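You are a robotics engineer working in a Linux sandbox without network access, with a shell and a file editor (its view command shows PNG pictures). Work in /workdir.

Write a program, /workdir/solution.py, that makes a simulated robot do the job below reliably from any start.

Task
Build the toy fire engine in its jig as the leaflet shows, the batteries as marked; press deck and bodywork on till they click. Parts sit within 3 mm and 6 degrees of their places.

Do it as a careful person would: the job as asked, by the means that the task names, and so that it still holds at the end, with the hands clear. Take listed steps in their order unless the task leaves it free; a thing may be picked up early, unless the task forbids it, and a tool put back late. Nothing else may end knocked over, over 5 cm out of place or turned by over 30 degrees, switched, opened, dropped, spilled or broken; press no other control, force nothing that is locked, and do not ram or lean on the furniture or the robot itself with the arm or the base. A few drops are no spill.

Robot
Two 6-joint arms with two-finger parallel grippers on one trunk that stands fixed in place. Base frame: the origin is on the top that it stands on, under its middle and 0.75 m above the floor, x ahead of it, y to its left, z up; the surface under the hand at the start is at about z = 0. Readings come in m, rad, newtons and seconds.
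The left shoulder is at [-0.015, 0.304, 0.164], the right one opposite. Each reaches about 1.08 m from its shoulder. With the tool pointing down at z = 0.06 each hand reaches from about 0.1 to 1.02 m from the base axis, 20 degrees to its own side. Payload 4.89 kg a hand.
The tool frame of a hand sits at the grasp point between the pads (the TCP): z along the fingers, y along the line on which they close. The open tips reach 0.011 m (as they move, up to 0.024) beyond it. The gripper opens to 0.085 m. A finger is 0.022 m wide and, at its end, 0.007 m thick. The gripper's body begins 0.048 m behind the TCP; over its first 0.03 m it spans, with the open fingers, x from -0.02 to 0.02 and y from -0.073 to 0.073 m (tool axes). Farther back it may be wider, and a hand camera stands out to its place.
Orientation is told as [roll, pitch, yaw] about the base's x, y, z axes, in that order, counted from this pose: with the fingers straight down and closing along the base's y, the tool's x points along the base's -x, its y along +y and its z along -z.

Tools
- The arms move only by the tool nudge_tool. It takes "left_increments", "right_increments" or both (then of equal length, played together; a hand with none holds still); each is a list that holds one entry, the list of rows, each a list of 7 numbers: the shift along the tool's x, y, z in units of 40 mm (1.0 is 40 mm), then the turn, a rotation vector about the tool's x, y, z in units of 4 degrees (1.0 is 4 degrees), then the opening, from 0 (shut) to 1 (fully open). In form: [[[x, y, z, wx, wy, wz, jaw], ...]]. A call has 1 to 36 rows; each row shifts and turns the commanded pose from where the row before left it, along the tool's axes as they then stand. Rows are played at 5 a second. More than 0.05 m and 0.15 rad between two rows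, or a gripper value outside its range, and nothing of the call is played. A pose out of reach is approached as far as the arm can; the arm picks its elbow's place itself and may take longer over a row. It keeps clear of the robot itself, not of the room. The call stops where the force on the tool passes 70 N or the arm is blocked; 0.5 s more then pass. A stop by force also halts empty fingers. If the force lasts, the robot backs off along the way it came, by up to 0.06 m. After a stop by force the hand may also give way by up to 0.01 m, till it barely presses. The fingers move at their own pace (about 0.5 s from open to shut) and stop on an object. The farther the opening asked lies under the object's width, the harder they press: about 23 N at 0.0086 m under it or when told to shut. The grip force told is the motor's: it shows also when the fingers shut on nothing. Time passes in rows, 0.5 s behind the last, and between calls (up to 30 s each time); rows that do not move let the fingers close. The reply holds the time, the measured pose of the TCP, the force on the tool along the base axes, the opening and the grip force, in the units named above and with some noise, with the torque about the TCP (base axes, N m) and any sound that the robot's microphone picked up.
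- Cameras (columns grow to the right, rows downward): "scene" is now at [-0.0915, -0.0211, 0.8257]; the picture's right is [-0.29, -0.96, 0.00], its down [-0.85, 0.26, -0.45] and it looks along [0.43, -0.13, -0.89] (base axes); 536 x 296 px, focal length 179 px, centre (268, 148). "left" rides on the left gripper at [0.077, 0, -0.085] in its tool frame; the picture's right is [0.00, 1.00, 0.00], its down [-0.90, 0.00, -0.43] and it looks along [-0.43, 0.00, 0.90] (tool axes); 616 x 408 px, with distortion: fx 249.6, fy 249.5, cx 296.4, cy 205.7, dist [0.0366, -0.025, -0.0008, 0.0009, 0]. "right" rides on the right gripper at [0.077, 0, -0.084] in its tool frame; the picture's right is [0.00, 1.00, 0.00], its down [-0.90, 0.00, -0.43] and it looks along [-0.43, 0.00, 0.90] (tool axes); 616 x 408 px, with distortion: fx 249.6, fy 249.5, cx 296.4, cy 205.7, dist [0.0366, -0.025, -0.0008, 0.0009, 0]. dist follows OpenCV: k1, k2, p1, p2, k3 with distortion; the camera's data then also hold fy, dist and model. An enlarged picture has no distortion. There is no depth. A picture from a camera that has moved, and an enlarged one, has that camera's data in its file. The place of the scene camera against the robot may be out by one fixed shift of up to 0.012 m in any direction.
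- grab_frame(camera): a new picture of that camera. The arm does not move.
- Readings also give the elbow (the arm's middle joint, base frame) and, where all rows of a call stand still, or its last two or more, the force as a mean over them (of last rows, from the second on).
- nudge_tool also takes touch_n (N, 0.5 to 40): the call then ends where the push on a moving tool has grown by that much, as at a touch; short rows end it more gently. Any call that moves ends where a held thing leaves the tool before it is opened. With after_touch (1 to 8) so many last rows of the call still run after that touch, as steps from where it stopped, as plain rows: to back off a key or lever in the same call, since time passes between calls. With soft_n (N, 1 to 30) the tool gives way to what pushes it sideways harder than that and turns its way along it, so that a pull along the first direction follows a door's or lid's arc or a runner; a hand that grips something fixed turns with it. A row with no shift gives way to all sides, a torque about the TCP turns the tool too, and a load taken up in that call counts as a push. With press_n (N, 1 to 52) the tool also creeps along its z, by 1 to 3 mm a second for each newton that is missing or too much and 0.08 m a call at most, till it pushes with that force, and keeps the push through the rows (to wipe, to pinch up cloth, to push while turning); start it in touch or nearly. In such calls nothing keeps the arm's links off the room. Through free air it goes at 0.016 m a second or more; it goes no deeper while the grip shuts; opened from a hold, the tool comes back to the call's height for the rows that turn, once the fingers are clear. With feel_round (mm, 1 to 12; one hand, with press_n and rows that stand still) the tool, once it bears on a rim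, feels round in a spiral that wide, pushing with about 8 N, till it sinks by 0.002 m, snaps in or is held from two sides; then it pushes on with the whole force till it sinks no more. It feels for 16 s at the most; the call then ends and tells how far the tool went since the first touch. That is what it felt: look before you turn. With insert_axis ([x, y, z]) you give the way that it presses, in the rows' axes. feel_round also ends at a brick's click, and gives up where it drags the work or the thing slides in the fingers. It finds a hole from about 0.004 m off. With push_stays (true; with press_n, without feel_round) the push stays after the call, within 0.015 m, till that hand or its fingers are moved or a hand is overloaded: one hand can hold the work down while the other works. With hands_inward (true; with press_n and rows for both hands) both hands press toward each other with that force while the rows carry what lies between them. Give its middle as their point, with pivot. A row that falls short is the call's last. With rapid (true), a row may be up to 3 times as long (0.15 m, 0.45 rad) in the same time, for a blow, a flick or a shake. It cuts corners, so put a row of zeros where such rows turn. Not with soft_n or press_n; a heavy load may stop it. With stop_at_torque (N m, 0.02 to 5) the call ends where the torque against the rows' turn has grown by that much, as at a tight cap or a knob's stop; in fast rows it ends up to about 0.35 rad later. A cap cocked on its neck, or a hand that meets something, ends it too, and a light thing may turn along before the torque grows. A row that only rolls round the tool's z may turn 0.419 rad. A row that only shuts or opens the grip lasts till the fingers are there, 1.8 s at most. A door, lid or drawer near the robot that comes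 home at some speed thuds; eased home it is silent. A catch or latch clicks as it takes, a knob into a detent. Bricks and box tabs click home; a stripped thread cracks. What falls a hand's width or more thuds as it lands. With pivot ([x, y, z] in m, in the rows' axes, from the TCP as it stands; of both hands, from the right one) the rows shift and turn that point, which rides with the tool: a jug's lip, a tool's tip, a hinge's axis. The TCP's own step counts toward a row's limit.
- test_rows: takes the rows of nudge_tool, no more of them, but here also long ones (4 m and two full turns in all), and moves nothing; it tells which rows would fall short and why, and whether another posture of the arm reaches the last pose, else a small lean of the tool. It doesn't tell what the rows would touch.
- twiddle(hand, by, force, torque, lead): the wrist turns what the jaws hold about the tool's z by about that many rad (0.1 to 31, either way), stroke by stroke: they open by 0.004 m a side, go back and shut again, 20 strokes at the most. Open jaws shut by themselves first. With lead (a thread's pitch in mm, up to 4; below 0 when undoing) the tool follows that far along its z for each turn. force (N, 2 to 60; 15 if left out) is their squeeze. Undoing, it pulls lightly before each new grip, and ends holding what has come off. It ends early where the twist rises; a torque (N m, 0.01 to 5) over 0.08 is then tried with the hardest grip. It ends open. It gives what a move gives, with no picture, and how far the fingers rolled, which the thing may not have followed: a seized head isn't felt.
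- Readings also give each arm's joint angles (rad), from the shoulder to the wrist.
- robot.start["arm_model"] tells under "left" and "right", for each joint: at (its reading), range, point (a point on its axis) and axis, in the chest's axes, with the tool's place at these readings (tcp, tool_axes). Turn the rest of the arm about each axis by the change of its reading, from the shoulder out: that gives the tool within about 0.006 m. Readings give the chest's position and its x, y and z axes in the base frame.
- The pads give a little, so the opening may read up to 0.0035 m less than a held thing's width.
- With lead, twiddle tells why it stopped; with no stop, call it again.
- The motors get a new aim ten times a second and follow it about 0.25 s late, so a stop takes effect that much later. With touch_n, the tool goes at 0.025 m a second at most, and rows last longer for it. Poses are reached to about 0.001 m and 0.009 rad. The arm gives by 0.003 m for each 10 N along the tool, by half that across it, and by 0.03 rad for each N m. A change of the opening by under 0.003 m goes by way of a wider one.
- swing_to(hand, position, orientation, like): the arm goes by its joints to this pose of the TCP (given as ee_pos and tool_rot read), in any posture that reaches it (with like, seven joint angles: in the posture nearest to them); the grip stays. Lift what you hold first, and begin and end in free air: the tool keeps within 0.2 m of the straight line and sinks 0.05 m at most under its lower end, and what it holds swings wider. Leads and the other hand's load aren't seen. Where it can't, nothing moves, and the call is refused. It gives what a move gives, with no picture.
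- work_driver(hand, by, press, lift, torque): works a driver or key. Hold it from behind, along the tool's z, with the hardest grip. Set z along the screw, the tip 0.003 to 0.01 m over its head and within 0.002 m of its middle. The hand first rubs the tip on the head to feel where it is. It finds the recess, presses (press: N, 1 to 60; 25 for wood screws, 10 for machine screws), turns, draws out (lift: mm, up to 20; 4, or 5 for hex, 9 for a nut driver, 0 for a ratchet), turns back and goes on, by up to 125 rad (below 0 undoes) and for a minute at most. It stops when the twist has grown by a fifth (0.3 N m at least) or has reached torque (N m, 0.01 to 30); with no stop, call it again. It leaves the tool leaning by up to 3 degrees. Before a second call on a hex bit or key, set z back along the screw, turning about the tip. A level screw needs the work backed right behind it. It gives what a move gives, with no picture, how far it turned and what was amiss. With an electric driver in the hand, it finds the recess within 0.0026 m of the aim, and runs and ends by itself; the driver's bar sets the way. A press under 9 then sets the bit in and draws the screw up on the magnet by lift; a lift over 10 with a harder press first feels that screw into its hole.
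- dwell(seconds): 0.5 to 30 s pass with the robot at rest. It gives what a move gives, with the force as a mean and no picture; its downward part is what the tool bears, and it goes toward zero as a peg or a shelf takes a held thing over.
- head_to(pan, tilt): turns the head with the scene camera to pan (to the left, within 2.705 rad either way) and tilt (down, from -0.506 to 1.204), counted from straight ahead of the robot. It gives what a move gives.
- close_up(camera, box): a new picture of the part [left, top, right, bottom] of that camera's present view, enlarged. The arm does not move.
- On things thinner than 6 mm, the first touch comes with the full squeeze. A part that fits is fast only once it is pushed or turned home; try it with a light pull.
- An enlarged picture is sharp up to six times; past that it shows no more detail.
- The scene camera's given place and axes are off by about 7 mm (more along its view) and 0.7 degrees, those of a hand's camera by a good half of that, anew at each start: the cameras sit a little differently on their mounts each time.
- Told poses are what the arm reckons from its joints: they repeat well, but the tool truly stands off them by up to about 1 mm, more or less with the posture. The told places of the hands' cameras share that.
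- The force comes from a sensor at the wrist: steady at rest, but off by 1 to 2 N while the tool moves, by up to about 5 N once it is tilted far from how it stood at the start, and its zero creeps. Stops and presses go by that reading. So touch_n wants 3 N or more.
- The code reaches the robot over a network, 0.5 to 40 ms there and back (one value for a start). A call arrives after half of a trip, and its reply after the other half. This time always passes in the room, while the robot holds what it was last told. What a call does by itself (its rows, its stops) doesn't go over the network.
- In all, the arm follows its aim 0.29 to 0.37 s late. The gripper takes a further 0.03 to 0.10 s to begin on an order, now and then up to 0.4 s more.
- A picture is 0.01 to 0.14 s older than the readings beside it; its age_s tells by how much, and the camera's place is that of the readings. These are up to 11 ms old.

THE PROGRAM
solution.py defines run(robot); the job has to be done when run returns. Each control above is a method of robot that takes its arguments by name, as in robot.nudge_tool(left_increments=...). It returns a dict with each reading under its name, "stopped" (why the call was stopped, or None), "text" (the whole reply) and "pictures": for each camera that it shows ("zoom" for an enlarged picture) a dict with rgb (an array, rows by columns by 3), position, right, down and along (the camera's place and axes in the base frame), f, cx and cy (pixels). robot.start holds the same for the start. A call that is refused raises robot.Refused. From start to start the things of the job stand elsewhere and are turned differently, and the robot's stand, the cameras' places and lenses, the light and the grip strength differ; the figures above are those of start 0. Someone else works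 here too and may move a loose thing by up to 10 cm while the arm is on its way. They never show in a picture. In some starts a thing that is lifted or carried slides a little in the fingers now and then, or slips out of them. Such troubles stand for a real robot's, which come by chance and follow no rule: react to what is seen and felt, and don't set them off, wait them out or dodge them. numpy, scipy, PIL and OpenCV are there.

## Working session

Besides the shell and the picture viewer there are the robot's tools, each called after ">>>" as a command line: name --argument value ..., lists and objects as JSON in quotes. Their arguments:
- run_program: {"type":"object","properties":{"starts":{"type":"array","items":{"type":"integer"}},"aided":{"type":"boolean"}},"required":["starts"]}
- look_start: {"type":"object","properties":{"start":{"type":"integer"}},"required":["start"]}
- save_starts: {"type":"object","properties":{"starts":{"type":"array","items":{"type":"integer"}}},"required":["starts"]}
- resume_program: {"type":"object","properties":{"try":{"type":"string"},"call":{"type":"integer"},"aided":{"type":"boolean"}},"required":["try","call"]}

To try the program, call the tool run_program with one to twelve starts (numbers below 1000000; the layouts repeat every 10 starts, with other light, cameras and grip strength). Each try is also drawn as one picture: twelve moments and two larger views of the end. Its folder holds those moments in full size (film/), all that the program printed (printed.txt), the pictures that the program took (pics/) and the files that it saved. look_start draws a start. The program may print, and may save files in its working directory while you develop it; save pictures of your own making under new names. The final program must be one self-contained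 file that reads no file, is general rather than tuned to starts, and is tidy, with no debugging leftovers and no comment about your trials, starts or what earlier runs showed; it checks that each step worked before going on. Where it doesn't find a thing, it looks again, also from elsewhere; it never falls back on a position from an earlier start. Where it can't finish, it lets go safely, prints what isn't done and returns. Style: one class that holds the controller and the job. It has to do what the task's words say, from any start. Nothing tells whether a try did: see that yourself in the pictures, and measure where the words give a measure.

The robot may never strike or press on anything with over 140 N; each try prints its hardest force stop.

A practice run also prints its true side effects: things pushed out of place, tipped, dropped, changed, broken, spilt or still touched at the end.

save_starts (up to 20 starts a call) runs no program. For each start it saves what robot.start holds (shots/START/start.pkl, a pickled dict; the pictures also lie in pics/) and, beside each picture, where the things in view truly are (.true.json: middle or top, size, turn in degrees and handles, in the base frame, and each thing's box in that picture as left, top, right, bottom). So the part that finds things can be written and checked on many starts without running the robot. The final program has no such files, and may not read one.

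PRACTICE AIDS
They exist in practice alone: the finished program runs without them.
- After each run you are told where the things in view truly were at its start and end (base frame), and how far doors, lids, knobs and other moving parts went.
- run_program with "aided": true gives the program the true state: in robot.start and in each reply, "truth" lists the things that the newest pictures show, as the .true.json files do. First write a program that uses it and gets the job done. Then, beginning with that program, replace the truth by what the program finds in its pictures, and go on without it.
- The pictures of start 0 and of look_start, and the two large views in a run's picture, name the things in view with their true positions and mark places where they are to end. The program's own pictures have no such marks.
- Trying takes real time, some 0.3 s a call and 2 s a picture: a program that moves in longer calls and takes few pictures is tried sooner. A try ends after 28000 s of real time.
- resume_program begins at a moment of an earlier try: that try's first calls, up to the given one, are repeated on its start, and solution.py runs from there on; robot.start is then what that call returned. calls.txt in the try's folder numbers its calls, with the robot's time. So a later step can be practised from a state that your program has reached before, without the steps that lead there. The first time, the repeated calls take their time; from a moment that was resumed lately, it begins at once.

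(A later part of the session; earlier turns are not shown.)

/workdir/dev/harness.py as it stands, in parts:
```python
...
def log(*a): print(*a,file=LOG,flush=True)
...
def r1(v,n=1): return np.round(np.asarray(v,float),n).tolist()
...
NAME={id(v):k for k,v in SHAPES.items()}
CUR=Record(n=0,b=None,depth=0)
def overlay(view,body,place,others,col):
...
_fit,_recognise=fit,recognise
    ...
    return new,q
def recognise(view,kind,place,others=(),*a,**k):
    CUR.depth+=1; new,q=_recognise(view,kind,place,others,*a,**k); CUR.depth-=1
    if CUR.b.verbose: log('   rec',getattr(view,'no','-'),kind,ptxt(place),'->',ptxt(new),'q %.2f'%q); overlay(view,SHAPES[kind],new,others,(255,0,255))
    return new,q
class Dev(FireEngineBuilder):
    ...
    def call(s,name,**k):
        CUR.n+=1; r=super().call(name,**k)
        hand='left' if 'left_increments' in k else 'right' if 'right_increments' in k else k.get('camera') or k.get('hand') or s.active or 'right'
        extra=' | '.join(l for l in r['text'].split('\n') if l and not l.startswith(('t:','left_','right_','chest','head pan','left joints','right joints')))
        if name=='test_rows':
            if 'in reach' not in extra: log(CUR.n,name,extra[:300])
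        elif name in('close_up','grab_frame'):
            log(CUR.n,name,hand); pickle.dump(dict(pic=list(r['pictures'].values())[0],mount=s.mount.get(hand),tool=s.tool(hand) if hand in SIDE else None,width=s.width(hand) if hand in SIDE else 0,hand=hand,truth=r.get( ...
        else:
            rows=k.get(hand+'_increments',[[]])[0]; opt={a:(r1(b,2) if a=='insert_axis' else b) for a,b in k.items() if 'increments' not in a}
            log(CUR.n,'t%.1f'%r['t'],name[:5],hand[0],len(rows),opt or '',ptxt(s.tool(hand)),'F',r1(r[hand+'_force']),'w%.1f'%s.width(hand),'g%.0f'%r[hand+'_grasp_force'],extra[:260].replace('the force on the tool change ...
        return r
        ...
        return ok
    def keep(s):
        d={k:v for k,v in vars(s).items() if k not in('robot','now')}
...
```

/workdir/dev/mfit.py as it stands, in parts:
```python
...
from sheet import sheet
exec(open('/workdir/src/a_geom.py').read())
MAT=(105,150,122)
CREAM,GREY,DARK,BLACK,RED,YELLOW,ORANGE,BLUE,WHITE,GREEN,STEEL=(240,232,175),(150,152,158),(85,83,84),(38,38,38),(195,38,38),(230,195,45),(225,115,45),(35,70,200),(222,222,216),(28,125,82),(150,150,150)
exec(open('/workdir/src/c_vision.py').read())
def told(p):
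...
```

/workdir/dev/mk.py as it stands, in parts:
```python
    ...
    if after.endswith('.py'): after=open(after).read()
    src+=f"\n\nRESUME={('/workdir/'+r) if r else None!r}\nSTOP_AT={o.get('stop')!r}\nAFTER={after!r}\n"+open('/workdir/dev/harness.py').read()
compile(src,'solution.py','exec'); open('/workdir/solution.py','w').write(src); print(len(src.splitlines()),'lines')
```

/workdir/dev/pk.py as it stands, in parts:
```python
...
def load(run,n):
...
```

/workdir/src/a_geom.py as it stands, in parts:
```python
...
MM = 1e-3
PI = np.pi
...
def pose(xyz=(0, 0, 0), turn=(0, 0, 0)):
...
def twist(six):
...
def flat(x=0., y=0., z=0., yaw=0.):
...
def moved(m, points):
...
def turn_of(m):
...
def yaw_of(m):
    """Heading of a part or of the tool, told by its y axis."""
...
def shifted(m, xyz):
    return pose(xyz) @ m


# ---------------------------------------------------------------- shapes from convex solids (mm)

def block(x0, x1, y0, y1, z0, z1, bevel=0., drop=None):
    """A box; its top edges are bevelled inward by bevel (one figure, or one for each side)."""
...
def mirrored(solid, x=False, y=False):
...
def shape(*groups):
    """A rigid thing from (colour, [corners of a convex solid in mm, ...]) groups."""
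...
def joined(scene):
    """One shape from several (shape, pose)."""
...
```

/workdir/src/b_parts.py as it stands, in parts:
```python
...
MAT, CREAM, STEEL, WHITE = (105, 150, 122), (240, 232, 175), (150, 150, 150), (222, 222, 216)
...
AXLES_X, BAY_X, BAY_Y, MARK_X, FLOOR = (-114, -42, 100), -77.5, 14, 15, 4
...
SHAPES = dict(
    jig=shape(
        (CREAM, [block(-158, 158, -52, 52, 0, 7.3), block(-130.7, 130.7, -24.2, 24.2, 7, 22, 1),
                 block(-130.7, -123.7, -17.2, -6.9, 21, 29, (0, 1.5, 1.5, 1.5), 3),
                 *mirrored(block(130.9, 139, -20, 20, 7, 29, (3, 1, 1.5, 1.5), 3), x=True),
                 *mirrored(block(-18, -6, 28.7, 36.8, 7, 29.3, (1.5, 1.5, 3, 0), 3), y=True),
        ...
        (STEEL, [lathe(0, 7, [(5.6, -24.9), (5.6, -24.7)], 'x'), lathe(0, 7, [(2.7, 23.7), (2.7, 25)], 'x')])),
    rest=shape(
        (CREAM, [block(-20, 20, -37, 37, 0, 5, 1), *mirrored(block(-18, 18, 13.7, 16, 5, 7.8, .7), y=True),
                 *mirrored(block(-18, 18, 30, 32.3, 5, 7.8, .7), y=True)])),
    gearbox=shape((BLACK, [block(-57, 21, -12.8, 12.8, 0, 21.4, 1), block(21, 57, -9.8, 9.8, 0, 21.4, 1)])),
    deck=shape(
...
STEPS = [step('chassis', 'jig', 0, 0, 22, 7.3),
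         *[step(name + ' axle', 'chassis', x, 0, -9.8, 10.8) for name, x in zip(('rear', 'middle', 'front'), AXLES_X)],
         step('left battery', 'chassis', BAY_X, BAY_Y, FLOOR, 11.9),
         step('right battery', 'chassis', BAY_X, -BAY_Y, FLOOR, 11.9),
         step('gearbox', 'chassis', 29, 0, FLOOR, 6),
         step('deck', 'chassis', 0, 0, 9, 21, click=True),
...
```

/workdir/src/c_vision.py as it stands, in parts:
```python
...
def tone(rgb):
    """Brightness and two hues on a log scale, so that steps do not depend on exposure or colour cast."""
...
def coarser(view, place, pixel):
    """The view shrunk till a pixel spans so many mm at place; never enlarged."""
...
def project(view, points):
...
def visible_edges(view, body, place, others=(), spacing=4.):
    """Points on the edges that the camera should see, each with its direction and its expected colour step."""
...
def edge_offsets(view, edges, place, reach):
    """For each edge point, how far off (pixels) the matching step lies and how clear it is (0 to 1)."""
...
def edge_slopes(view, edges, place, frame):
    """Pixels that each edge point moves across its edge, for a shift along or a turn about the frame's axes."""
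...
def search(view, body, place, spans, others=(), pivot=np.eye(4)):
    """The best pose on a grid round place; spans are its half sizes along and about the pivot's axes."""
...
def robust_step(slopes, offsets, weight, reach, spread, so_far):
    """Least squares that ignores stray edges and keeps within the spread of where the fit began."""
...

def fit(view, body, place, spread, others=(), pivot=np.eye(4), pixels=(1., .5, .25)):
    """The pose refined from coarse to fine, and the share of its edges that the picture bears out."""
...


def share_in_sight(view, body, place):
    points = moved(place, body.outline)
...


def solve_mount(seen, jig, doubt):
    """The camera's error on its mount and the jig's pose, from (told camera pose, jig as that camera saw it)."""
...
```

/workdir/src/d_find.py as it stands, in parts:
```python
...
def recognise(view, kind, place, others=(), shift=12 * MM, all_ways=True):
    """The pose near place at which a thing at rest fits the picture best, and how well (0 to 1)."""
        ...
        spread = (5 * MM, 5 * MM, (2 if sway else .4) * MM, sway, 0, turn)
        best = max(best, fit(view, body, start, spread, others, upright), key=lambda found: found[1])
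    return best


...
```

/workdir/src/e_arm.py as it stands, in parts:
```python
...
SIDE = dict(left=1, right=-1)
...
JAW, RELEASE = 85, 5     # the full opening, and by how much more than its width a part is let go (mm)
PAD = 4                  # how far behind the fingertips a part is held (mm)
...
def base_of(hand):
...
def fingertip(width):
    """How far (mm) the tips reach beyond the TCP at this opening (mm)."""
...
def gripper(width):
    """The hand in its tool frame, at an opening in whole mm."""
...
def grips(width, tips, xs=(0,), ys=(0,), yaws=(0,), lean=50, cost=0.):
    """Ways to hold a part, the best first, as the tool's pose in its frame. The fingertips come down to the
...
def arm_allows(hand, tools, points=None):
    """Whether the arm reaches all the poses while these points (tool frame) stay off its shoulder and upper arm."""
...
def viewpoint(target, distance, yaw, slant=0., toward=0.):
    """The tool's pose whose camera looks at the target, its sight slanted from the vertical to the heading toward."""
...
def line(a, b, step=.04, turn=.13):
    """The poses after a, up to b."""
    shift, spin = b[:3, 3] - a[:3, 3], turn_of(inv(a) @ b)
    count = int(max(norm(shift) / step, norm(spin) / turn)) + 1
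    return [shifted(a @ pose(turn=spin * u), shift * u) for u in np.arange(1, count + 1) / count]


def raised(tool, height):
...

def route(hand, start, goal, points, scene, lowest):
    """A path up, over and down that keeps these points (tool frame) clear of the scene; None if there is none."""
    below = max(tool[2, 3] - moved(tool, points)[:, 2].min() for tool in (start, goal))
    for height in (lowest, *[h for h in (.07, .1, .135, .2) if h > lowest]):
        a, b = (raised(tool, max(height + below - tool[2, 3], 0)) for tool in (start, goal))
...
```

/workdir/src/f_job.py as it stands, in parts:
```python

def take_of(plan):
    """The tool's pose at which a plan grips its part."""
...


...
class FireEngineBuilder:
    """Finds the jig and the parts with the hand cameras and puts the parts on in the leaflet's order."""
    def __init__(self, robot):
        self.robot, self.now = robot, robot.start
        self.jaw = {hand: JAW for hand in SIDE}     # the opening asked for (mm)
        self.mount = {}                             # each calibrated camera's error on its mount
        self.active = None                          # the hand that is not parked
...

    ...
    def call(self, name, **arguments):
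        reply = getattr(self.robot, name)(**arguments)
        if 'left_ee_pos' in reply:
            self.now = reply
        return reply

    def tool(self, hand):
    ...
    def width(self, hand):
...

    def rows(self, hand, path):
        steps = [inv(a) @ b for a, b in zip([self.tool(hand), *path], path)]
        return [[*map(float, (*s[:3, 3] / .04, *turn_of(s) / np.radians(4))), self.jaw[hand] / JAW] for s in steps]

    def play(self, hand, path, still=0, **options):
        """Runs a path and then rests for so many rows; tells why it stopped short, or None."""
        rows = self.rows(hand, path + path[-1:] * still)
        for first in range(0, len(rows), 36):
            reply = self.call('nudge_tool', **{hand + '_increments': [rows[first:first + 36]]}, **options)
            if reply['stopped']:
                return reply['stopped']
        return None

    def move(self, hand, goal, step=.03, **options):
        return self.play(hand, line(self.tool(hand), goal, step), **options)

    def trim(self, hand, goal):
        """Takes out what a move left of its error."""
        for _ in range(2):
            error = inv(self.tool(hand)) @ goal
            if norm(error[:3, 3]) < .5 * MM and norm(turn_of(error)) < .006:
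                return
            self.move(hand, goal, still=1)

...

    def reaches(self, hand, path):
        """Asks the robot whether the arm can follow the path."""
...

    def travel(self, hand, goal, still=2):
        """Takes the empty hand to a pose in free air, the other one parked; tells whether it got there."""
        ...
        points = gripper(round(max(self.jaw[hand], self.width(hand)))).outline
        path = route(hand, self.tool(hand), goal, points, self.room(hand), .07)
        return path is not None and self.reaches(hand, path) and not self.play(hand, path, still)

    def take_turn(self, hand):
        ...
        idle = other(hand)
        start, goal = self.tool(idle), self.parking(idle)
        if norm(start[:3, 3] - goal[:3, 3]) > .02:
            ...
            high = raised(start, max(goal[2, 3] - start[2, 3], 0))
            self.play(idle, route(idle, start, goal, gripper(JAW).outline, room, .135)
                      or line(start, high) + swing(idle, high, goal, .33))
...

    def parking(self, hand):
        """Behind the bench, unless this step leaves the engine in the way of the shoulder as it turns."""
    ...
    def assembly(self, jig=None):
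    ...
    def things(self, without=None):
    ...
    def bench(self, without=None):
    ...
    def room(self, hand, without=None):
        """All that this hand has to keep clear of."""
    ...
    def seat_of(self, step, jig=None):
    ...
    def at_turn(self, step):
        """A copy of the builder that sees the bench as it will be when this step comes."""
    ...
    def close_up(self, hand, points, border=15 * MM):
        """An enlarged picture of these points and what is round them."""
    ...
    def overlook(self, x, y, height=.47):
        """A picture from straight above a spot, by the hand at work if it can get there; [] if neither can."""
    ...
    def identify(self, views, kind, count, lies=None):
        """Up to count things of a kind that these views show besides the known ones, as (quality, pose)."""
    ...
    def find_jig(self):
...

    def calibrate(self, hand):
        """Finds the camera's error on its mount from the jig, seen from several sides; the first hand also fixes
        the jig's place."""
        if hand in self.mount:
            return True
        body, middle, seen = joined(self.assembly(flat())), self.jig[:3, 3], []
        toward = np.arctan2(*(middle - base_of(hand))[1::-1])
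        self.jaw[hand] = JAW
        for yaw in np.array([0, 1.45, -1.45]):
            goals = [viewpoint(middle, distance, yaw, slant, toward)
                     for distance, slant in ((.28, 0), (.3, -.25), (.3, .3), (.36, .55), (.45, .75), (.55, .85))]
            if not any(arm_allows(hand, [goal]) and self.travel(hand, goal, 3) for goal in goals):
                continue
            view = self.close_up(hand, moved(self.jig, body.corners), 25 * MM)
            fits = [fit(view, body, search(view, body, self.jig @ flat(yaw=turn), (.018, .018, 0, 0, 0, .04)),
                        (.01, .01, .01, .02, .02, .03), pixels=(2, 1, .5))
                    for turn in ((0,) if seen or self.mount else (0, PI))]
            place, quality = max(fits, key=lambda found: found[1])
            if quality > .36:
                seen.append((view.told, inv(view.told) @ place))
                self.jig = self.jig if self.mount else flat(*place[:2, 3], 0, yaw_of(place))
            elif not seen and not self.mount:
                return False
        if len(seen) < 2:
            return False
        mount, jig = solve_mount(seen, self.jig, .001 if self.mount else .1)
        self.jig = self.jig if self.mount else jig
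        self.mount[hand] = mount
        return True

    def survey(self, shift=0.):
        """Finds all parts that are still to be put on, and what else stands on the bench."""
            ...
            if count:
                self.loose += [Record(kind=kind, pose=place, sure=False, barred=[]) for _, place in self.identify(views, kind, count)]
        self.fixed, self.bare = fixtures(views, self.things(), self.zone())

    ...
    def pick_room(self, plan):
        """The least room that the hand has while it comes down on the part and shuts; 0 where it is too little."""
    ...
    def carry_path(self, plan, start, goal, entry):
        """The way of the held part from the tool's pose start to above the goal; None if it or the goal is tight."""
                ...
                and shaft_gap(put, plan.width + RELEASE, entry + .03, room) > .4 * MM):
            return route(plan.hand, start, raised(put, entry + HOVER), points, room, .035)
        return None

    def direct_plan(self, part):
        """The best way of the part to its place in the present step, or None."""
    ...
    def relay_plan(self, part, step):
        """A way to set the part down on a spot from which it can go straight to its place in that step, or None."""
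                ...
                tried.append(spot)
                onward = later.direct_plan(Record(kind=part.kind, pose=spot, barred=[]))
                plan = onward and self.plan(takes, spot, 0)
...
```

```bash
cd /workdir && python - <<'E'
import re
def sub(f,a,b,n=1):
    s=open(f).read(); assert s.count(a)>=1,(f,a); open(f,'w').write(s.replace(a,b) if n==0 else s.replace(a,b,n))
# multi-view fit
s=open('src/c_vision.py').read()
i=s.index('def fit('); j=s.index('def share_in_sight')
s=s[:i]+'''def fit(views, body, place, spread, others=(), pivot=np.eye(4), pixels=(1., .5, .25)):
    """The pose refined from coarse to fine, and the share of its edges that the pictures bear out."""
    so_far, shares = np.zeros(6), []
    for pixel in pixels:
        levels = [coarser(view, place, pixel) for view in views]
        levels = [(level, visible_edges(level, body, place, others)) for level in levels]
        levels = [(level, edges) for level, edges in levels if len(edges.weight) >= 8]
        if not levels:
            return place, 0.
        for reach in (3, 2, 2):
            found = [(*edge_offsets(level, edges, place, reach), edge_slopes(level, edges, place, place @ pivot),
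                      edges.weight) for level, edges in levels]
            offsets, clear, slopes, weight = map(np.concatenate, zip(*found))
            step = robust_step(slopes, offsets, weight * clear, reach, spread, so_far)
            so_far += step
            place = place @ pivot @ twist(step) @ inv(pivot)
        shares.append(np.average(clear * np.exp(-(offsets - slopes @ step) ** 2 / 2), weights=weight))
    return place, float(np.mean(shares))


'''+s[j:]
open('src/c_vision.py','w').write(s)
sub('src/d_find.py','fit(view, body, start','fit([view], body, start')
sub('src/b_parts.py','''    rest=shape(
        (CREAM, [block(-20, 20, -37, 37, 0, 5, 1), *mirrored(block(-18, 18, 13.7, 16, 5, 7.8, .7), y=True),
                 *mirrored(block(-18, 18, 30, 32.3, 5, 7.8, .7), y=True)])),
''','')
sub('src/a_geom.py','''    return pose(xyz) @ m
''','''    return pose(xyz) @ m


def between(a, b, share):
    return shifted(a @ pose(turn=turn_of(inv(a) @ b) * share), (b - a)[:3, 3] * share)
''')
sub('src/e_arm.py','''    shift, spin = b[:3, 3] - a[:3, 3], turn_of(inv(a) @ b)
    count = int(max(norm(shift) / step, norm(spin) / turn)) + 1
    return [shifted(a @ pose(turn=spin * u), shift * u) for u in np.arange(1, count + 1) / count]
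''','''    count = int(max(norm((b - a)[:3, 3]) / step, norm(turn_of(inv(a) @ b)) / turn)) + 1
    return [between(a, b, (k + 1) / count) for k in range(count)]
''')
sub('src/e_arm.py','''def route(hand, start, goal, points, scene, lowest):''','''def route(hand, start, goal, points, scene):''')
sub('src/e_arm.py','''for height in (lowest, *[h for h in (.07, .1, .135, .2) if h > lowest]):''','''for height in (.07, .1, .135, .2):''')
f='src/f_job.py'
sub(f,'''        self.jaw = {hand: JAW for hand in SIDE}     # the opening asked for (mm)
''','''        self.aim = {hand: self.tool(hand) for hand in SIDE}     # the pose asked for
        self.jaw = {hand: JAW for hand in SIDE}     # the opening asked for (mm)
        self.clicks = 0                             # how many the microphone has heard
''')
s=open(f).read()
i=s.index('    def rows('); j=s.index('    def reaches(')
s=s[:i]+'''    def rows(self, hand, path):
        steps = [inv(a) @ b for a, b in zip([self.aim[hand], *path], path)]
        return [[*map(float, (*s[:3, 3] / .04, *turn_of(s) / np.radians(4))), self.jaw[hand] / JAW] for s in steps]

    def play(self, hand, path, still=0, **options):
        """Runs a path and then rests for so many rows; tells why it stopped short, or None."""
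        rows, stopped = self.rows(hand, path + path[-1:] * still), None
        for first in range(0, len(rows), 36):
            stopped = stopped or self.call('nudge_tool', **{hand + '_increments': [rows[first:first + 36]]},
                                           **options)['stopped']
        astray = norm((self.tool(hand) - path[-1])[:3, 3]) > (2 if still else 8) * MM
        self.aim[hand] = between(path[-1], self.tool(hand),
                                 1 if stopped or astray or 'press_n' in options else .35 * bool(still))
        return stopped

    def move(self, hand, goal, step=.03, **options):
        return self.play(hand, line(self.aim[hand], goal, step), **options)

    def set_jaw(self, hand, width):
        self.jaw[hand] = float(np.clip(width, 0, JAW))
        self.play(hand, [self.aim[hand]])

'''+s[j:]
s=s.replace("path = route(hand, self.tool(hand), goal, points, self.room(hand), .07)","path = route(hand, self.aim[hand], goal, points, self.room(hand))")
s=s.replace("start, goal = self.tool(idle), self.parking(idle)","start, goal = self.aim[idle], self.parking(idle)")
s=s.replace("route(idle, start, goal, gripper(JAW).outline, room, .135)","route(idle, start, goal, gripper(JAW).outline, room)")
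s=s.replace("points, room, .035)","points, room)")
s=s.replace('''        if 'left_ee_pos' in reply:
            self.now = reply
''','''        if 'left_ee_pos' in reply:
            self.now = reply
        self.clicks += 'click' in reply['text']
''')
i=s.index('    def calibrate('); j=s.index('    def survey(')
s=s[:i]+'''    def calibrate(self, hand):
        """Finds the camera's error on its mount from the jig, seen from several sides; the first hand also fixes
        the jig's place and tells its front from its back."""
        if hand in self.mount:
            return True
        body, middle, first = joined(self.assembly(flat())), self.jig[:3, 3], not self.mount
        toward, seen, lead = np.arctan2(*(middle - base_of(hand))[1::-1]), [], 0
        self.jaw[hand] = JAW
        for yaw, lean in ((0, 0), (0, .45), (1.45, 0), (-1.45, 0)):
            goals = [viewpoint(middle, distance, yaw, slant + lean, toward)
                     for distance, slant in ((.28, 0), (.3, -.25), (.3, .3), (.36, .55), (.45, .75), (.55, .85))]
            if not any(arm_allows(hand, [goal]) and self.travel(hand, goal, 3) for goal in goals):
                continue
            view = self.close_up(hand, moved(self.jig, body.corners), 25 * MM)
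            fits = [fit([view], body, search(view, body, self.jig @ flat(yaw=turn), (.018, .018, 0, 0, 0, .04)),
                        (.01, .01, .01, .02, .02, .03), pixels=(2, 1, .5)) for turn in (0, PI)[:1 + first]]
            place, quality = fits[0]
            if quality > (.42 if first else .33) and abs(place[2, 3]) < 9 * MM:
                seen.append((view.told, inv(view.told) @ place))
                lead += quality - fits[-1][1]
                self.jig = flat(*place[:2, 3], 0, yaw_of(place)) if first else self.jig
            elif first and not seen and lean:
                return False
        if len(seen) < 2:
            return False
        self.mount[hand], jig = solve_mount(seen, self.jig, .1 if first else .001)
        self.jig = jig @ flat(yaw=PI * (lead < 0)) if first else self.jig
        return True

'''+s[j:]
s=s.replace('''                self.loose += [Record(kind=kind, pose=place, sure=False, barred=[]) for _, place in self.identify(views, kind, count)]''','''                self.loose += [loose_part(kind, place) for _, place in self.identify(views, kind, count)]''')
s=s.replace("Record(kind=part.kind, pose=spot, barred=[])","loose_part(part.kind, spot)")
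s=s.replace('''def take_of(plan):''','''def loose_part(kind, place):
    """A part that is not yet put on; barred lists the (hand, tool pose) with which it could not be taken."""
    return Record(kind=kind, pose=place, sure=False, barred=[])


def take_of(plan):''')
open(f,'w').write(s)
E
cat > src/g_do.py <<'E'

    # ------------------------------------------------------------ handling

    def look_at(self, hand, part):
        """Measures a loose part and its near neighbours closely; tells whether it is where it was thought to be."""
        body = SHAPES[part.kind]
        view = self.close_up(hand, moved(part.pose, body.corners), 25 * MM)
        place, quality = recognise(view, part.kind, part.pose, self.things(part), all_ways=not part.sure)
        if quality < .3:
            return False
        part.pose, part.sure = place, True
        for near in self.loose:
            if near is not part and share_in_sight(view, SHAPES[near.kind], near.pose) > .6:
                place, quality = recognise(view, near.kind, near.pose, self.things(near), 4 * MM, False)
                near.pose = place if quality > .45 else near.pose
        return True

    def find_again(self, part):
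        """Looks for a part round where it was, and then all over the bench."""
        self.loose = [rest for rest in self.loose if rest is not part]
        found = self.identify(self.overlook(*part.pose[:2, 3], .36), part.kind, 1)
        if found:
            self.loose.append(loose_part(part.kind, found[0][1]))
        else:
            self.survey()

    def holds(self, plan):
        return abs(self.width(plan.hand) - plan.width) < 4.5 and self.now[plan.hand + '_grasp_force'] > 5

    def let_go(self, plan, height):
        self.set_jaw(plan.hand, plan.width + RELEASE)
        self.move(plan.hand, raised(self.aim[plan.hand], height), still=1)

    def pick(self, plan):
        """Takes hold of the plan's part; False where that failed or has to be planned anew."""
        hand, part, expected = plan.hand, plan.part, take_of(plan)
        calibrated = self.calibrate(hand)
        self.jaw[hand] = plan.opening
        if not (calibrated and self.travel(hand, raised(expected, plan.rise))):
            part.barred.append((hand, expected))
            return False
        if not self.look_at(hand, part):
            self.find_again(part)
            return False
        take = take_of(plan)
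        if norm(turn_of(inv(expected) @ take)) > .3 or not self.pick_room(plan):
            return False
        top = moved(part.pose, SHAPES[part.kind].corners)[:, 2].max()
        tips = moved(take, gripper(round(plan.opening)).corners)[:, 2].min()
        above = line(self.aim[hand], raised(take, plan.rise - .01)) + [raised(take, top + .01 - tips)]
        if self.reaches(hand, above + [take]):
            self.play(hand, above)
            if not self.move(hand, take, touch_n=4, still=1):
                self.set_jaw(hand, plan.width - 10)
                if self.holds(plan):
                    off = inv(take) @ self.tool(hand)
                    plan.hold = plan.hold @ pose(off[:3, 3] * (1, 0, 1), turn_of(off) * (0, 1, 0))
                    return True
                self.set_jaw(hand, plan.opening)
            self.move(hand, raised(self.aim[hand], plan.rise))
        part.barred.append((hand, take))
        return False

    def carry(self, plan):
        """Takes the held part to above its goal; tells whether it is still in the hand there."""
        path = self.carry_path(plan, self.aim[plan.hand], plan.goal, plan.entry)
        if not (path and self.reaches(plan.hand, path)):
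            plan.part.barred.append((plan.hand, take_of(plan)))
            self.let_go(plan, plan.rise)
            return False
        self.play(plan.hand, path, still=2)
        if self.holds(plan):
            return True
        plan.part.pose = flat(*self.tool(plan.hand)[:2, 3])
        self.find_again(plan.part)
        return False

    def engine_in(self, view, others):
        """The jig's pose as this view shows it."""
        jig, quality = fit([view], joined(self.assembly(flat())), self.jig, (1.5 * MM, 1.5 * MM, .3 * MM, 0, 0, .005),
                           others)
        return jig if quality > .25 else self.jig

    def line_up(self, plan):
        """Measures the held part and the engine in one picture; gives the tool's pose at which the part sits."""
        hand, body, step = plan.hand, SHAPES[plan.part.kind], self.step
        held, pads = self.tool(hand) @ inv(plan.hold), plan.hold @ flat(z=(fingertip(plan.width) - PAD) * MM)
        view = self.close_up(hand, np.concatenate([moved(place, body.corners) for place in (held, plan.goal)]), 25 * MM)
        fit([view], body, held, (2 * MM, .3 * MM, 0, 0, .01, 0), self.assembly(), pads)
        fit([view], body, search(view, body, held, (6 * MM, 0, 6 * MM, 0, .1, 0), self.assembly(), pads),
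            (3 * MM, .5 * MM, 3 * MM, .01, .1, .01), self.assembly(), pads)
        return self.seat_of(step, self.engine_in(view, [(body, held)])) @ plan.hold

    def set_in(self, plan):
        """Lowers the held part into its place and lets it go."""
        hand, step = plan.hand, self.step
        put = self.line_up(plan)
        self.move(hand, raised(put, step.entry + 2.5 * MM), still=1)
        self.note('entry', put)
        self.move(hand, raised(put, -3 * MM), touch_n=5, step=.002)
        self.note('down', put)
        if self.tool(hand)[2, 3] - put[2, 3] > (3 if step.click else 1.5) * MM:
            self.play(hand, [self.aim[hand]] * 3, press_n=10, feel_round=3, insert_axis=[*map(float, -put[2, :3])])
            self.note('felt', put)
        self.let_go(plan, step.entry + .035)
        return True

    def note(self, what, put):
        pass

    def press(self, hand):
        """Presses the step's part home with the shut fingertips; tells whether it clicked."""
        seat, before = self.seat_of(self.step), self.clicks
        top = SHAPES[self.step.kind].solids[0].corners[:, 2].max() / MM
        spots = [(grip.cost + norm(seat @ grip.hold - self.aim[hand]), seat @ grip.hold)
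                 for grip in grips(0, top, yaws=(0, 90), lean=30)]
        for _, spot in sorted(spots, key=lambda entry: entry[0]):
            if arm_allows(hand, [spot]) and self.travel(hand, raised(spot, .04), 0):
                self.set_jaw(hand, 0)
                self.move(hand, raised(spot, 8 * MM))
                for force in (10, 20, 30, 40):
                    self.move(hand, raised(spot, -.02), touch_n=force, step=.002)
                    self.note('press', spot)
                    if self.clicks > before:
                        break
                self.move(hand, raised(spot, .04), still=1)
                break
        return self.clicks > before

    def check(self, hand):
        """Measures from two sides how the step's part sits, and tells whether that is right."""
        step, body = self.step, SHAPES[self.step.kind]
        seat, views = self.seat_of(step), []
        points = moved(seat, body.corners)
        self.built[step.name] = Record(kind=step.kind, pose=inv(self.jig) @ seat)
        here = raised(self.aim[hand], .02)
        self.jaw[hand] = JAW
        for shift in ((0, .06), (0, -.06), (-.07, 0), (0, 0), (.05, 0)):
            goal = shifted(here, flat(yaw=yaw_of(here))[:3, :2] @ shift * (-1, -1, 1))
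            if len(views) < 2 and arm_allows(hand, [goal]) and self.travel(hand, goal):
                views.append(self.close_up(hand, points, 25 * MM))
        del self.built[step.name]
        for view in views:
            view.camera = self.jig @ inv(self.engine_in(view, [(body, seat)])) @ view.camera
        place, quality = fit(views, body, seat, (3 * MM, 3 * MM, 3 * MM, .05, .05, .05), self.assembly())
        error = inv(seat) @ place
        print(step.name, 'error', np.round(error[:3, 3] / MM, 1), np.round(np.degrees(turn_of(error)), 1), round(quality, 2))
        self.built[step.name] = Record(kind=step.kind, pose=self.seat_of(step, flat()))
        return True

    def read_marks(self, hand):
        """Reads which end of each battery bay bears the plus."""
        chassis = self.jig @ self.built['chassis'].pose
        bays = moved(chassis, block(BAY_X - 28, BAY_X + 28, -26, 26, 0, 16) * MM)
        toward = np.arctan2(*(bays.mean(0) - base_of(hand))[1::-1])
        for slant, yaw in itertools.product((0, .25, -.25, .5), yaw_of(self.tool(hand)) + np.array([0, PI / 2, -PI / 2])):
            goal = viewpoint(bays.mean(0), .2, yaw, slant, toward)
            if not (arm_allows(hand, [goal]) and self.travel(hand, goal)):
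                continue
            view = self.close_up(hand, bays)
            place, _ = fit([view], SHAPES['chassis'], chassis, (2 * MM, 2 * MM, MM, 0, 0, .01), self.assembly()[:1])

            def brightness(x, y, across):
                spots = [(x, y + side * across, FLOOR) for side in (1, -1)]
                pixels = project(view, moved(place, np.array(spots) * MM))
                return np.mean([cv2.getRectSubPix(view.tone[..., 0].copy(), (3, 3), tuple(at)) for at in pixels])

            lead = {name: (brightness(BAY_X + MARK_X, y, 3) - brightness(BAY_X - MARK_X, y, 3))
                    for name, y in (('left battery', BAY_Y), ('right battery', -BAY_Y))}
            print('marks', lead)
            if min(map(abs, lead.values())) > .2:
                self.plus_forward = {name: value > 0 for name, value in lead.items()}
                return True
        return False

    # ------------------------------------------------------------ the job

    def relay(self, part, step):
        """Moves a part to a spot from which it can be put on; tells whether there was a way to try."""
        plan = self.relay_plan(part, step)
        if plan and self.pick(plan) and self.carry(plan):
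            self.move(plan.hand, raised(plan.goal @ plan.hold, -6 * MM), touch_n=4, step=.002)
            self.let_go(plan, plan.rise)
            part.pose, part.barred = plan.goal, []
        return plan is not None

    def prepare(self):
        """Lays out anew, while the jig is empty, the parts that could not go straight to their places."""
        for step in {step.kind: step for step in STEPS[::-1]}.values():
            for _ in range(4):
                later = self.at_turn(step)
                awkward = [part for part in self.loose if part.kind == step.kind and not later.direct_plan(part)]
                if not any(self.relay(part, step) for part in awkward):
                    break

    def put_on(self, step):
        self.step = step
        if step.kind == 'battery' and not self.plus_forward and not self.read_marks(self.active):
            return False
        for _ in range(6):
            parts = [part for part in self.loose if part.kind == step.kind]
            plans = [plan for plan in map(self.direct_plan, parts) if plan]
            if plans:
                plan = min(plans, key=lambda plan: plan.cost)
                if self.pick(plan) and self.carry(plan):
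                    self.loose = [part for part in self.loose if part is not plan.part]
                    before = self.clicks
                    if self.set_in(plan):
                        if step.click and self.clicks == before:
                            self.press(plan.hand)
                        if self.check(plan.hand):
                            return True
            elif not any(self.relay(part, step) for part in parts):
                self.survey()
        return False

    def build(self):
        if self.find_jig():
            self.survey()
            self.prepare()
            all(self.put_on(step) for step in STEPS)
        missing = [step.name for step in STEPS if step.name not in self.built]
        print('Not put on: ' + ', '.join(missing) if missing else 'The fire engine is built.')


def run(robot):
    FireEngineBuilder(robot).build()
E
python - <<'E'
import pickle
d=pickle.load(open('/workdir/runs/009_start2/pic_112.pkl','rb'))
for t in d['truth']: print(t)
print({k:v for k,v in d['now'].items() if k not in('truth',)})
E
```

```text
{'name': 'chassis', 'centre': [0.274, -0.579, 0.037], 'size': [0.26, 0.056, 0.03], 'yaw': -90.0, 'tilt': 0, 'foot_top_z': [0.022, 0.052]}
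{'name': 'wheel axle', 'centre': [0.275, -0.537, 0.034], 'size': [0.043, 0.086, 0.043], 'yaw': 90.0, 'tilt': 15, 'foot_top_z': [0.007, 0.06]}
{'name': 'wheel axle', 'centre': [0.275, -0.679, 0.034], 'size': [0.043, 0.086, 0.043], 'yaw': 90.0, 'tilt': 15, 'foot_top_z': [0.007, 0.06]}
{'name': 'wheel axle', 'centre': [0.274, -0.466, 0.034], 'size': [0.043, 0.086, 0.043], 'yaw': 90.0, 'tilt': 15, 'foot_top_z': [0.007, 0.06]}
{'name': 'drive gearbox', 'centre': [0.419, -0.566, 0.011], 'size': [0.114, 0.026, 0.021], 'yaw': 105.0, 'tilt': 0, 'foot_top_z': [0.0, 0.021]}
{'name': 'penlight battery', 'centre': [0.289, -0.502, 0.053], 'size': [0.05, 0.014, 0.014], 'yaw': -91.0, 'tilt': 11, 'foot_top_z': [0.044, 0.061]}
{'name': 'penlight battery', 'centre': [0.461, -0.461, 0.012], 'size': [0.05, 0.014, 0.014], 'yaw': -8.0, 'tilt': 9, 'foot_top_z': [0.004, 0.02]}
{'name': 'bench seat', 'centre': [0.483, -0.734, 0.017], 'size': [0.022, 0.04, 0.033], 'yaw': 84.0, 'tilt': 0, 'foot_top_z': [0.0, 0.033]}
{'name': 'hose reel', 'centre': [0.454, -0.314, 0.01], 'size': [0.026, 0.026, 0.02], 'yaw': -12.0, 'tilt': 0, 'foot_top_z': [0.0, 0.02]}
{'name': 'deck', 'centre': [0.107, -0.958, 0.018], 'size': [0.266, 0.056, 0.035], 'yaw': 85.0, 'tilt': 0, 'foot_top_z': [0.0, 0.035]}
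{'name': 'cab', 'centre': [0.352, -0.983, 0.029], 'size': [0.062, 0.056, 0.058], 'yaw': -103.0, 'tilt': 0, 'foot_top_z': [0.0, 0.059]}
{'name': 'light bar', 'centre': [0.489, -0.621, 0.008], 'size': [0.014, 0.044, 0.015], 'yaw': 113.0, 'tilt': 0, 'foot_top_z': [0.0, 0.015]}
{'name': 'tank body', 'centre': [0.274, -0.823, 0.029], 'size': [0.142, 0.056, 0.058], 'yaw': -123.0, 'tilt': 0, 'foot_top_z': [0.0, 0.058]}
{'name': 'turntable', 'centre': [0.353, -0.685, 0.012], 'size': [0.038, 0.038, 0.024], 'yaw': 16.0, 'tilt': 0, 'foot_top_z': [0.0, 0.024]}
{'name': 'ladder', 'centre': [0.414, -0.833, 0.006], 'size': [0.164, 0.026, 0.012], 'yaw': -97.0, 'tilt': 0, 'foot_top_z': [0.0, 0.012]}
{'name': 'battery rest', 'centre': [0.465, -0.438, 0.004], 'size': [0.074, 0.04, 0.008], 'yaw': -98.0, 'tilt': 0, 'foot_top_z': [0.0, 0.008]}
{'stopped': None, 'text': "t: 163.7\nleft_ee_pos: [-0.2502, 0.7028, 0.3588]\nleft_tool_rot: [-0.003, 0.002, 2.4]\nleft_force: [0.1, -0.1, -1.0]\nleft_mean force: [0.02, 0.04, -0.71]\nleft_moment: [0.0, 0.0, 0.0]\nleft_grip_width: 0.0853\nleft_grasp_force: 0.0\nleft_joint angles: [-2.73, -0.222, 0.0, 1.735, 1.511, 1.567, -0.33]\nleft_elbow: [0.148, 0.3889, 0.579]\nright_ee_pos: [0.2882, -0.5014, 0.0748]\nright_tool_rot: [-0.004, 0.004, -1.58]\nright_force: [-0.3, -0.5, 0.0]\nright_mean force: [-0.02, -0.8, -0.43]\nright_moment: [0.07, -0.04, 0.01]\nright_grip_width: 0.014\nright_grasp_force: 18.4\nright_joint angles: [-0.929, -0.579, 0.0, 2.693, 2.107, 1.571, 0.651]\nright_elbow: [-0.074, -0.2292, 0.52]\nright joints allow a turn about the tool's z of: [2.269, -3.665]\nchest position: [-0.0001, 0.0, 0.1638]\nchest axes: [[1.0, 0.0, 0.0], [0.0, 1.0, 0.0], [0.0, 0.0, 1.0]]\nhead pan, tilt: [-0.595, 1.138]", 't': 163.7, 'left_ee_pos': [-0.2502, 0.7028, 0.3588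], 'left_tool_rot': [-0.003, 0.002, 2.4], 'left_force': [0.1, -0.1, -1.0], 'left_mean force': [0.02, 0.04, -0.71], 'left_moment': [0.0, 0.0, 0.0], 'left_grip_width': 0.0853, 'left_grasp_force': 0.0, 'left_joint angles': [-2.73, -0.222, 0.0, 1.735, 1.511, 1.567, -0.33], 'left_elbow': [0.148, 0.3889, 0.579], 'right_ee_pos': [0.2882, -0.5014, 0.0748], 'right_tool_rot': [-0.004, 0.004, -1.58], 'right_force': [-0.3, -0.5, 0.0], 'right_mean force': [-0.02, -0.8, -0.43], 'right_moment': [0.07, -0.04, 0.01], 'right_grip_width': 0.014, 'right_grasp_force': 18.4, 'right_joint angles': [-0.929, -0.579, 0.0, 2.693, 2.107, 1.571, 0.651], 'right_elbow': [-0.074, -0.2292, 0.52], "right joints allow a turn about the tool's z of": [2.269, -3.665], 'chest position': [-0.0001, 0.0, 0.1638], 'chest axes': [[1.0, 0.0, 0.0], [0.0, 1.0, 0.0], [0.0, 0.0, 1.0]], 'head pan, tilt': [-0.595, 1.138]}
```

```bash
cd /workdir && python - <<'E'
s=open('dev/harness.py').read()
i=s.index('def fit('); j=s.index('def recognise(')
s=s[:i]+'''def fit(views,body,place,spread,others=(),pivot=np.eye(4),**k):
    new,q=_fit(views,body,place,spread,others,pivot,**k)
    if not CUR.depth:
        ref=CUR.ref if CUR.ref is not None and id(body) in NAME else place
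        d=inv(ref@pivot)@new@pivot
        log('   fit',*[getattr(v,'no','-') for v in views],NAME.get(id(body),'engine'),'d',r1(d[:3,3]/MM),r1(np.degrees(turn_of(d))),'q %.2f'%q)
        for v in views: overlay(v,body,new,others,(255,0,255) if id(body) in NAME else (0,255,255))
    return new,q
TN={'chassis':'chassis','wheel axle':'axle','drive gearbox':'gearbox','penlight battery':'battery','bench seat':'seat','hose reel':'reel','deck':'deck','cab':'cab','light bar':'lightbar','tank body':'tank','turntable':'turntable','ladder':'ladder'}
def truth(label,kind,place,axes=None):
    S=SHAPES[kind]; c=moved(place,(S.low+S.high)/2); T=[t for t in CUR.truth or [] if TN.get(t['name'])==kind]
    if T:
        t=min(T,key=lambda t:norm(t['centre']-c)); R=(place if axes is None else axes)[:3,:3]
        log('   TRUE',label,kind,r1((t['centre']-c)@R/MM),'yaw',r1((t['yaw']-np.degrees(yaw_of(place))+90)%180-90),'tilt',t['tilt'])
'''+s[j:]
s=s.replace("CUR=Record(n=0,b=None,depth=0)","CUR=Record(n=0,b=None,depth=0,truth=None,ref=None)")
s=s.replace("CUR.n+=1; r=super().call(name,**k)","CUR.n+=1; r=super().call(name,**k); CUR.truth=r.get('truth') or CUR.truth")
s=s.replace('''    def keep(s):''','''    def line_up(s,plan):
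        CUR.ref=held=s.tool(plan.hand)@inv(plan.hold); r=super().line_up(plan); CUR.ref=None
        truth('held(tool axes)',plan.part.kind,held,s.tool(plan.hand)); return r
    def look_at(s,hand,part):
        r=super().look_at(hand,part); truth('loose',part.kind,part.pose); return r
    def check(s,hand):
        r=super().check(hand); truth('seated',s.step.kind,s.jig@s.built[s.step.name].pose if s.step.name in s.built else s.seat_of(s.step)); return r
    def keep(s):''')
s=s.replace("'right joints')))","'right joints','The pictures','pictures')))")
open('dev/harness.py','w').write(s)
E
python dev/mk.py dev
```

```text
1497 lines
```

>>> run_program --starts '[2,4,1,0]' --aided true

```text
start 2: the program ran to its end; ended at 477 s after 382 calls; force stops 0; side effects: none; picture: runs/011_start2/film.png
truly, at the start (base frame, m): chassis middle [0.112, -0.178, 0.015], turned 42.0 degrees; wheel axle middle [0.372, -0.437, 0.022], turned -143.0 degrees; wheel axle middle [0.153, -0.598, 0.022], turned 172.0 degrees; wheel axle middle [0.486, -0.217, 0.022], turned -164.0 degrees; drive gearbox middle [0.419, -0.566, 0.011], turned 105.0 degrees; penlight battery middle [0.468, -0.415, 0.012], turned -8.0 degrees; penlight battery middle [0.462, -0.461, 0.012], turned -8.0 degrees; hose reel middle [0.454, -0.314, 0.01], turned -12.0 degrees; hose reel middle [0.487, -0.838, 0.01], turned 109.0 degrees; deck middle [0.107, -0.958, 0.018], turned 85.0 degrees; cab middle [0.352, -0.983, 0.029], turned -103.0 degrees; light bar middle [0.489, -0.621, 0.008], turned 113.0 degrees; tank body middle [0.274, -0.823, 0.029], turned -123.0 degrees; turntable middle [0.353, -0.685, 0.012], turned 16.0 degrees; ladder middle [0.414, -0.833, 0.006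], turned -97.0 degrees; carton of shafts middle [0.655, 0.06, 0.045], turned -93.0 degrees
truly, at the end (base frame, m): wheel axle middle [0.275, -0.538, 0.034], turned 90.0 degrees; wheel axle middle [0.276, -0.68, 0.034], turned 90.0 degrees; wheel axle middle [0.275, -0.465, 0.034], turned 90.0 degrees; penlight battery middle [0.289, -0.502, 0.033], turned -90.0 degrees; penlight battery middle [0.261, -0.502, 0.033], turned 90.0 degrees; hose reel middle [0.289, -0.469, 0.062], turned -42.0 degrees; hose reel middle [0.26, -0.469, 0.062], turned 138.0 degrees; deck middle [0.275, -0.582, 0.049], turned -90.0 degrees; cab middle [0.275, -0.678, 0.081], turned -90.0 degrees; light bar middle [0.275, -0.691, 0.112], turned 90.0 degrees; tank body middle [0.275, -0.572, 0.081], turned -90.0 degrees; turntable middle [0.275, -0.522, 0.108], turned -90.0 degrees; ladder middle [0.275, -0.59, 0.116], turned -90.0 degrees; battery rest middle [0.465, -0.438, 0.004], turned -99.0 degrees; leaflet middle [0.629, -0.58, 0.133], turned -90.0 degrees; wheel rest middle [0.365, -0.245, 0.005], turned -90.0 degrees
chassis error [-0.4 -0.4  0.2] [ 0.1  0.  -0.1] 0.47
rear axle error [-0.8  0.2  0.2] [-0.3  1.5 -0.3] 0.66
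middle axle error [-0.5  0.6  0.6] [-0.2  2.1 -0.1] 0.62
front axle error [0.2 0.4 0.4] [0.2 0.6 0.1] 0.66
marks {'left battery': np.float32(0.33411598), 'right battery': np.float32(-0.8420334)}
left battery error [0.  0.5 0.1] [-0.5 -1.  -0.8] 0.68
right battery error [-0.8 -0.   0.8] [-1.   0.1 -0.2] 0.69
gearbox error [-1.1 -0.1  0.5] [ 0.2 -0.  -0.4] 0.48
deck error [-0.4 -0.2  0.8] [-1.4  0.  -0. ] 0.52
left reel error [ 0.  -0.  -0.1] [ 0.9  0.3 -0.2] 0.54
right reel error [-0.  -0.2  0.2] [ 0.6  0.4 -0.2] 0.55
seat error [-0.7 -0.1  0.1] [ 0.2 -0.9 -0.3] 0.4
tank error [ 0.3  0.4 -0. ] [ 0.2 -0.6  0.1] 0.55
cab error [-0.3  0.4  0.2] [0.1 0.1 0.1] 0.64
turntable error [-0.3 -0.1  0.8] [-1.1  2.1 -0. ] 0.49
lightbar error [ 0.2 -0.2  0.6] [ 0.3 -1.1 -0.4] 0.5
ladder error [-0.1  0.   0.7] [-0.   0.1 -0. ] 0.66
The fire engine is built.
calls 382 t 477.2 wall 507

start 4: the program ran to its end; ended at 228 s after 134 calls; force stops 0; side effects: none; picture: runs/011_start4/film.png
truly, at the start (base frame, m): chassis middle [0.179, 0.112, 0.015], turned 78.0 degrees; wheel axle middle [0.259, 0.176, 0.022], turned -12.0 degrees; wheel axle middle [0.453, 0.227, 0.022], turned -55.0 degrees; wheel axle middle [0.374, -0.092, 0.022], turned 177.0 degrees; drive gearbox middle [0.16, -0.119, 0.011], turned 85.0 degrees; penlight battery middle [0.46, -0.107, 0.012], turned -6.0 degrees; penlight battery middle [0.455, -0.153, 0.012], turned -6.0 degrees; bench seat middle [0.468, -0.616, 0.017], turned 167.0 degrees; hose reel middle [0.21, -0.262, 0.01], turned -176.0 degrees; hose reel middle [0.46, 0.018, 0.01], turned 165.0 degrees; deck middle [0.354, -0.63, 0.018], turned -84.0 degrees; cab middle [0.413, -0.356, 0.029], turned 37.0 degrees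; light bar middle [0.384, -0.273, 0.008], turned -99.0 degrees; tank body middle [0.086, -0.622, 0.029], turned 111.0 degrees; turntable middle [0.446, -0.713, 0.012], turned -110.0 degrees; ladder middle [0.488, -0.383, 0.006], turned -90.0 degrees
truly, at the end (base frame, m): chassis middle [0.251, -0.18, 0.04], turned -27.0 degrees; wheel axle middle [0.259, 0.176, 0.022], turned -12.0 degrees; wheel axle middle [0.453, 0.227, 0.022], turned -55.0 degrees; wheel axle middle [0.374, -0.092, 0.022], turned 177.0 degrees; drive gearbox middle [0.159, -0.119, 0.011], turned 85.0 degrees; penlight battery middle [0.46, -0.107, 0.012], turned -6.0 degrees; penlight battery middle [0.455, -0.153, 0.012], turned -6.0 degrees; bench seat middle [0.468, -0.616, 0.017], turned 167.0 degrees; hose reel middle [0.21, -0.262, 0.01], turned -176.0 degrees; hose reel middle [0.46, 0.018, 0.01], turned 165.0 degrees; cab middle [0.413, -0.356, 0.029], turned 37.0 degrees; light bar middle [0.384, -0.273, 0.008], turned -99.0 degrees; tank body middle [0.086, -0.622, 0.029], turned 111.0 degrees; ladder middle [0.488, -0.383, 0.006], turned -90.0 degrees; wheel rest middle [0.365, 0.055, 0.005], turned -90.0 degrees; carton of wheels middle [0.64, 0.14, 0.075], turned -89.0 degrees
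carry failed chassis 59
Not put on: chassis, rear axle, middle axle, front axle, left battery, right battery, gearbox, deck, left reel, right reel, seat, tank, cab, turntable, lightbar, ladder
calls 134 t 228.2 wall 284

start 1: the program ran to its end; ended at 257 s after 146 calls; force stops 0; side effects: none; picture: runs/011_start1/film.png
truly, at the start (base frame, m): chassis middle [0.243, 0.03, 0.015], turned -92.0 degrees; wheel axle middle [0.407, 0.214, 0.022], turned 132.0 degrees; wheel axle middle [0.065, -0.119, 0.022], turned 117.0 degrees; wheel axle middle [0.164, -0.221, 0.022], turned -177.0 degrees; drive gearbox middle [0.365, -0.238, 0.011], turned -97.0 degrees; penlight battery middle [0.439, -0.085, 0.012], turned 2.0 degrees; penlight battery middle [0.441, -0.131, 0.012], turned 2.0 degrees; bench seat middle [0.164, -0.115, 0.017], turned -45.0 degrees; hose reel middle [0.321, -0.098, 0.01], turned -9.0 degrees; hose reel middle [0.342, -0.382, 0.01], turned 64.0 degrees; deck middle [0.171, -0.688, 0.018], turned -48.0 degrees; cab middle [0.353, -0.702, 0.029], turned 52.0 degrees; light bar middle [0.104, -0.288, 0.008], turned 31.0 degrees; tank body middle [0.365, -0.492, 0.029], turned 92.0 degrees; turntable middle [0.404, -0.345, 0.012], turned 131.0 degrees; ladder middle [0.48, -0.621, 0.006], turned -68.0 degrees
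truly, at the end (base frame, m): chassis middle [0.256, -0.2, 0.044], turned -102.0 degrees; wheel axle middle [0.407, 0.214, 0.022], turned 132.0 degrees; wheel axle middle [0.065, -0.119, 0.022], turned 117.0 degrees; wheel axle middle [0.164, -0.221, 0.022], turned -177.0 degrees; drive gearbox middle [0.365, -0.238, 0.011], turned -97.0 degrees; penlight battery middle [0.439, -0.085, 0.012], turned 2.0 degrees; penlight battery middle [0.441, -0.131, 0.012], turned 2.0 degrees; bench seat middle [0.164, -0.115, 0.017], turned -45.0 degrees; hose reel middle [0.321, -0.098, 0.01], turned -9.0 degrees; hose reel middle [0.342, -0.382, 0.01], turned 64.0 degrees; deck middle [0.171, -0.688, 0.018], turned -48.0 degrees; cab middle [0.353, -0.702, 0.029], turned 52.0 degrees; light bar middle [0.12, -0.053, 0.008], turned 31.0 degrees; tank body middle [0.365, -0.492, 0.029], turned 92.0 degrees; turntable middle [0.404, -0.345, 0.012], turned 131.0 degrees; ladder middle [0.48, -0.621, 0.006], turned -68.0 degrees
carry failed chassis 70
Not put on: chassis, rear axle, middle axle, front axle, left battery, right battery, gearbox, deck, left reel, right reel, seat, tank, cab, turntable, lightbar, ladder
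calls 146 t 256.6 wall 294

start 0: the program ran to its end; ended at 326 s after 224 calls; force stops 0; side effects: none; picture: runs/011_start0/film.png
truly, at the start (base frame, m): chassis middle [0.155, 0.008, 0.015], turned 69.0 degrees; wheel axle middle [0.243, 0.228, 0.022], turned -3.0 degrees; wheel axle middle [0.35, 0.201, 0.022], turned -94.0 degrees; wheel axle middle [0.387, -0.299, 0.022], turned 50.0 degrees; drive gearbox middle [0.09, -0.241, 0.011], turned -31.0 degrees; penlight battery middle [0.448, -0.112, 0.012], turned 1.0 degrees; penlight battery middle [0.449, -0.159, 0.012], turned 1.0 degrees; bench seat middle [0.425, -0.447, 0.017], turned 2.0 degrees; hose reel middle [0.467, -0.288, 0.01], turned -73.0 degrees; hose reel middle [0.283, -0.052, 0.01], turned 94.0 degrees; deck middle [0.154, -0.565, 0.018], turned -4.0 degrees; cab middle [0.395, -0.755, 0.029], turned 7.0 degrees; light bar middle [0.515, -0.542, 0.008], turned -149.0 degrees; tank body middle [0.366, -0.592, 0.029], turned 88.0 degrees; turntable middle [0.456, -0.381, 0.012], turned -90.0 degrees; ladder middle [0.45, -0.59, 0.006], turned -98.0 degrees
truly, at the end (base frame, m): chassis middle [0.276, -0.28, 0.037], turned -90.0 degrees; wheel axle middle [0.277, -0.38, 0.034], turned -90.0 degrees; wheel axle middle [0.276, -0.239, 0.034], turned -90.0 degrees; wheel axle middle [0.276, -0.167, 0.034], turned 90.0 degrees; drive gearbox middle [0.276, -0.309, 0.037], turned -89.0 degrees; penlight battery middle [0.29, -0.203, 0.033], turned -90.0 degrees; penlight battery middle [0.261, -0.203, 0.033], turned 90.0 degrees; bench seat middle [0.425, -0.447, 0.017], turned 2.0 degrees; hose reel middle [0.467, -0.288, 0.01], turned -73.0 degrees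; hose reel middle [0.283, -0.052, 0.01], turned 94.0 degrees; deck middle [0.061, -0.549, 0.018], turned -4.0 degrees; light bar middle [0.515, -0.542, 0.008], turned -149.0 degrees; tank body middle [0.366, -0.592, 0.029], turned 88.0 degrees; turntable middle [0.456, -0.381, 0.012], turned -90.0 degrees; ladder middle [0.45, -0.59, 0.006], turned -98.0 degrees
chassis error [ 0.6 -0.6  0.4] [0.7 0.1 0.2] 0.55
rear axle error [0.4 1.  0.2] [0.9 0.  0.4] 0.61
middle axle error [0.6 0.5 0.5] [ 0.1 -0.4  0.4] 0.66
front axle error [-1.3  1.3  1. ] [-0.2  1.6  0.1] 0.6
marks {'left battery': np.float32(0.27025795), 'right battery': np.float32(-0.6251817)}
left battery error [-1.1 -0.   1.4] [0.2 0.7 0.3] 0.7
right battery error [-0.2  0.1  1. ] [-0.3  0.6 -0.2] 0.69
gearbox error [-0.1  0.  -2.1] [-0.3  3.5 -0.6] 0.31
pick failed deck 214
pick failed deck 218
pick failed deck 219
pick failed deck 223
pick failed deck 224
Not put on: deck, left reel, right reel, seat, tank, cab, turntable, lightbar, ladder
calls 224 t 325.4 wall 327
```

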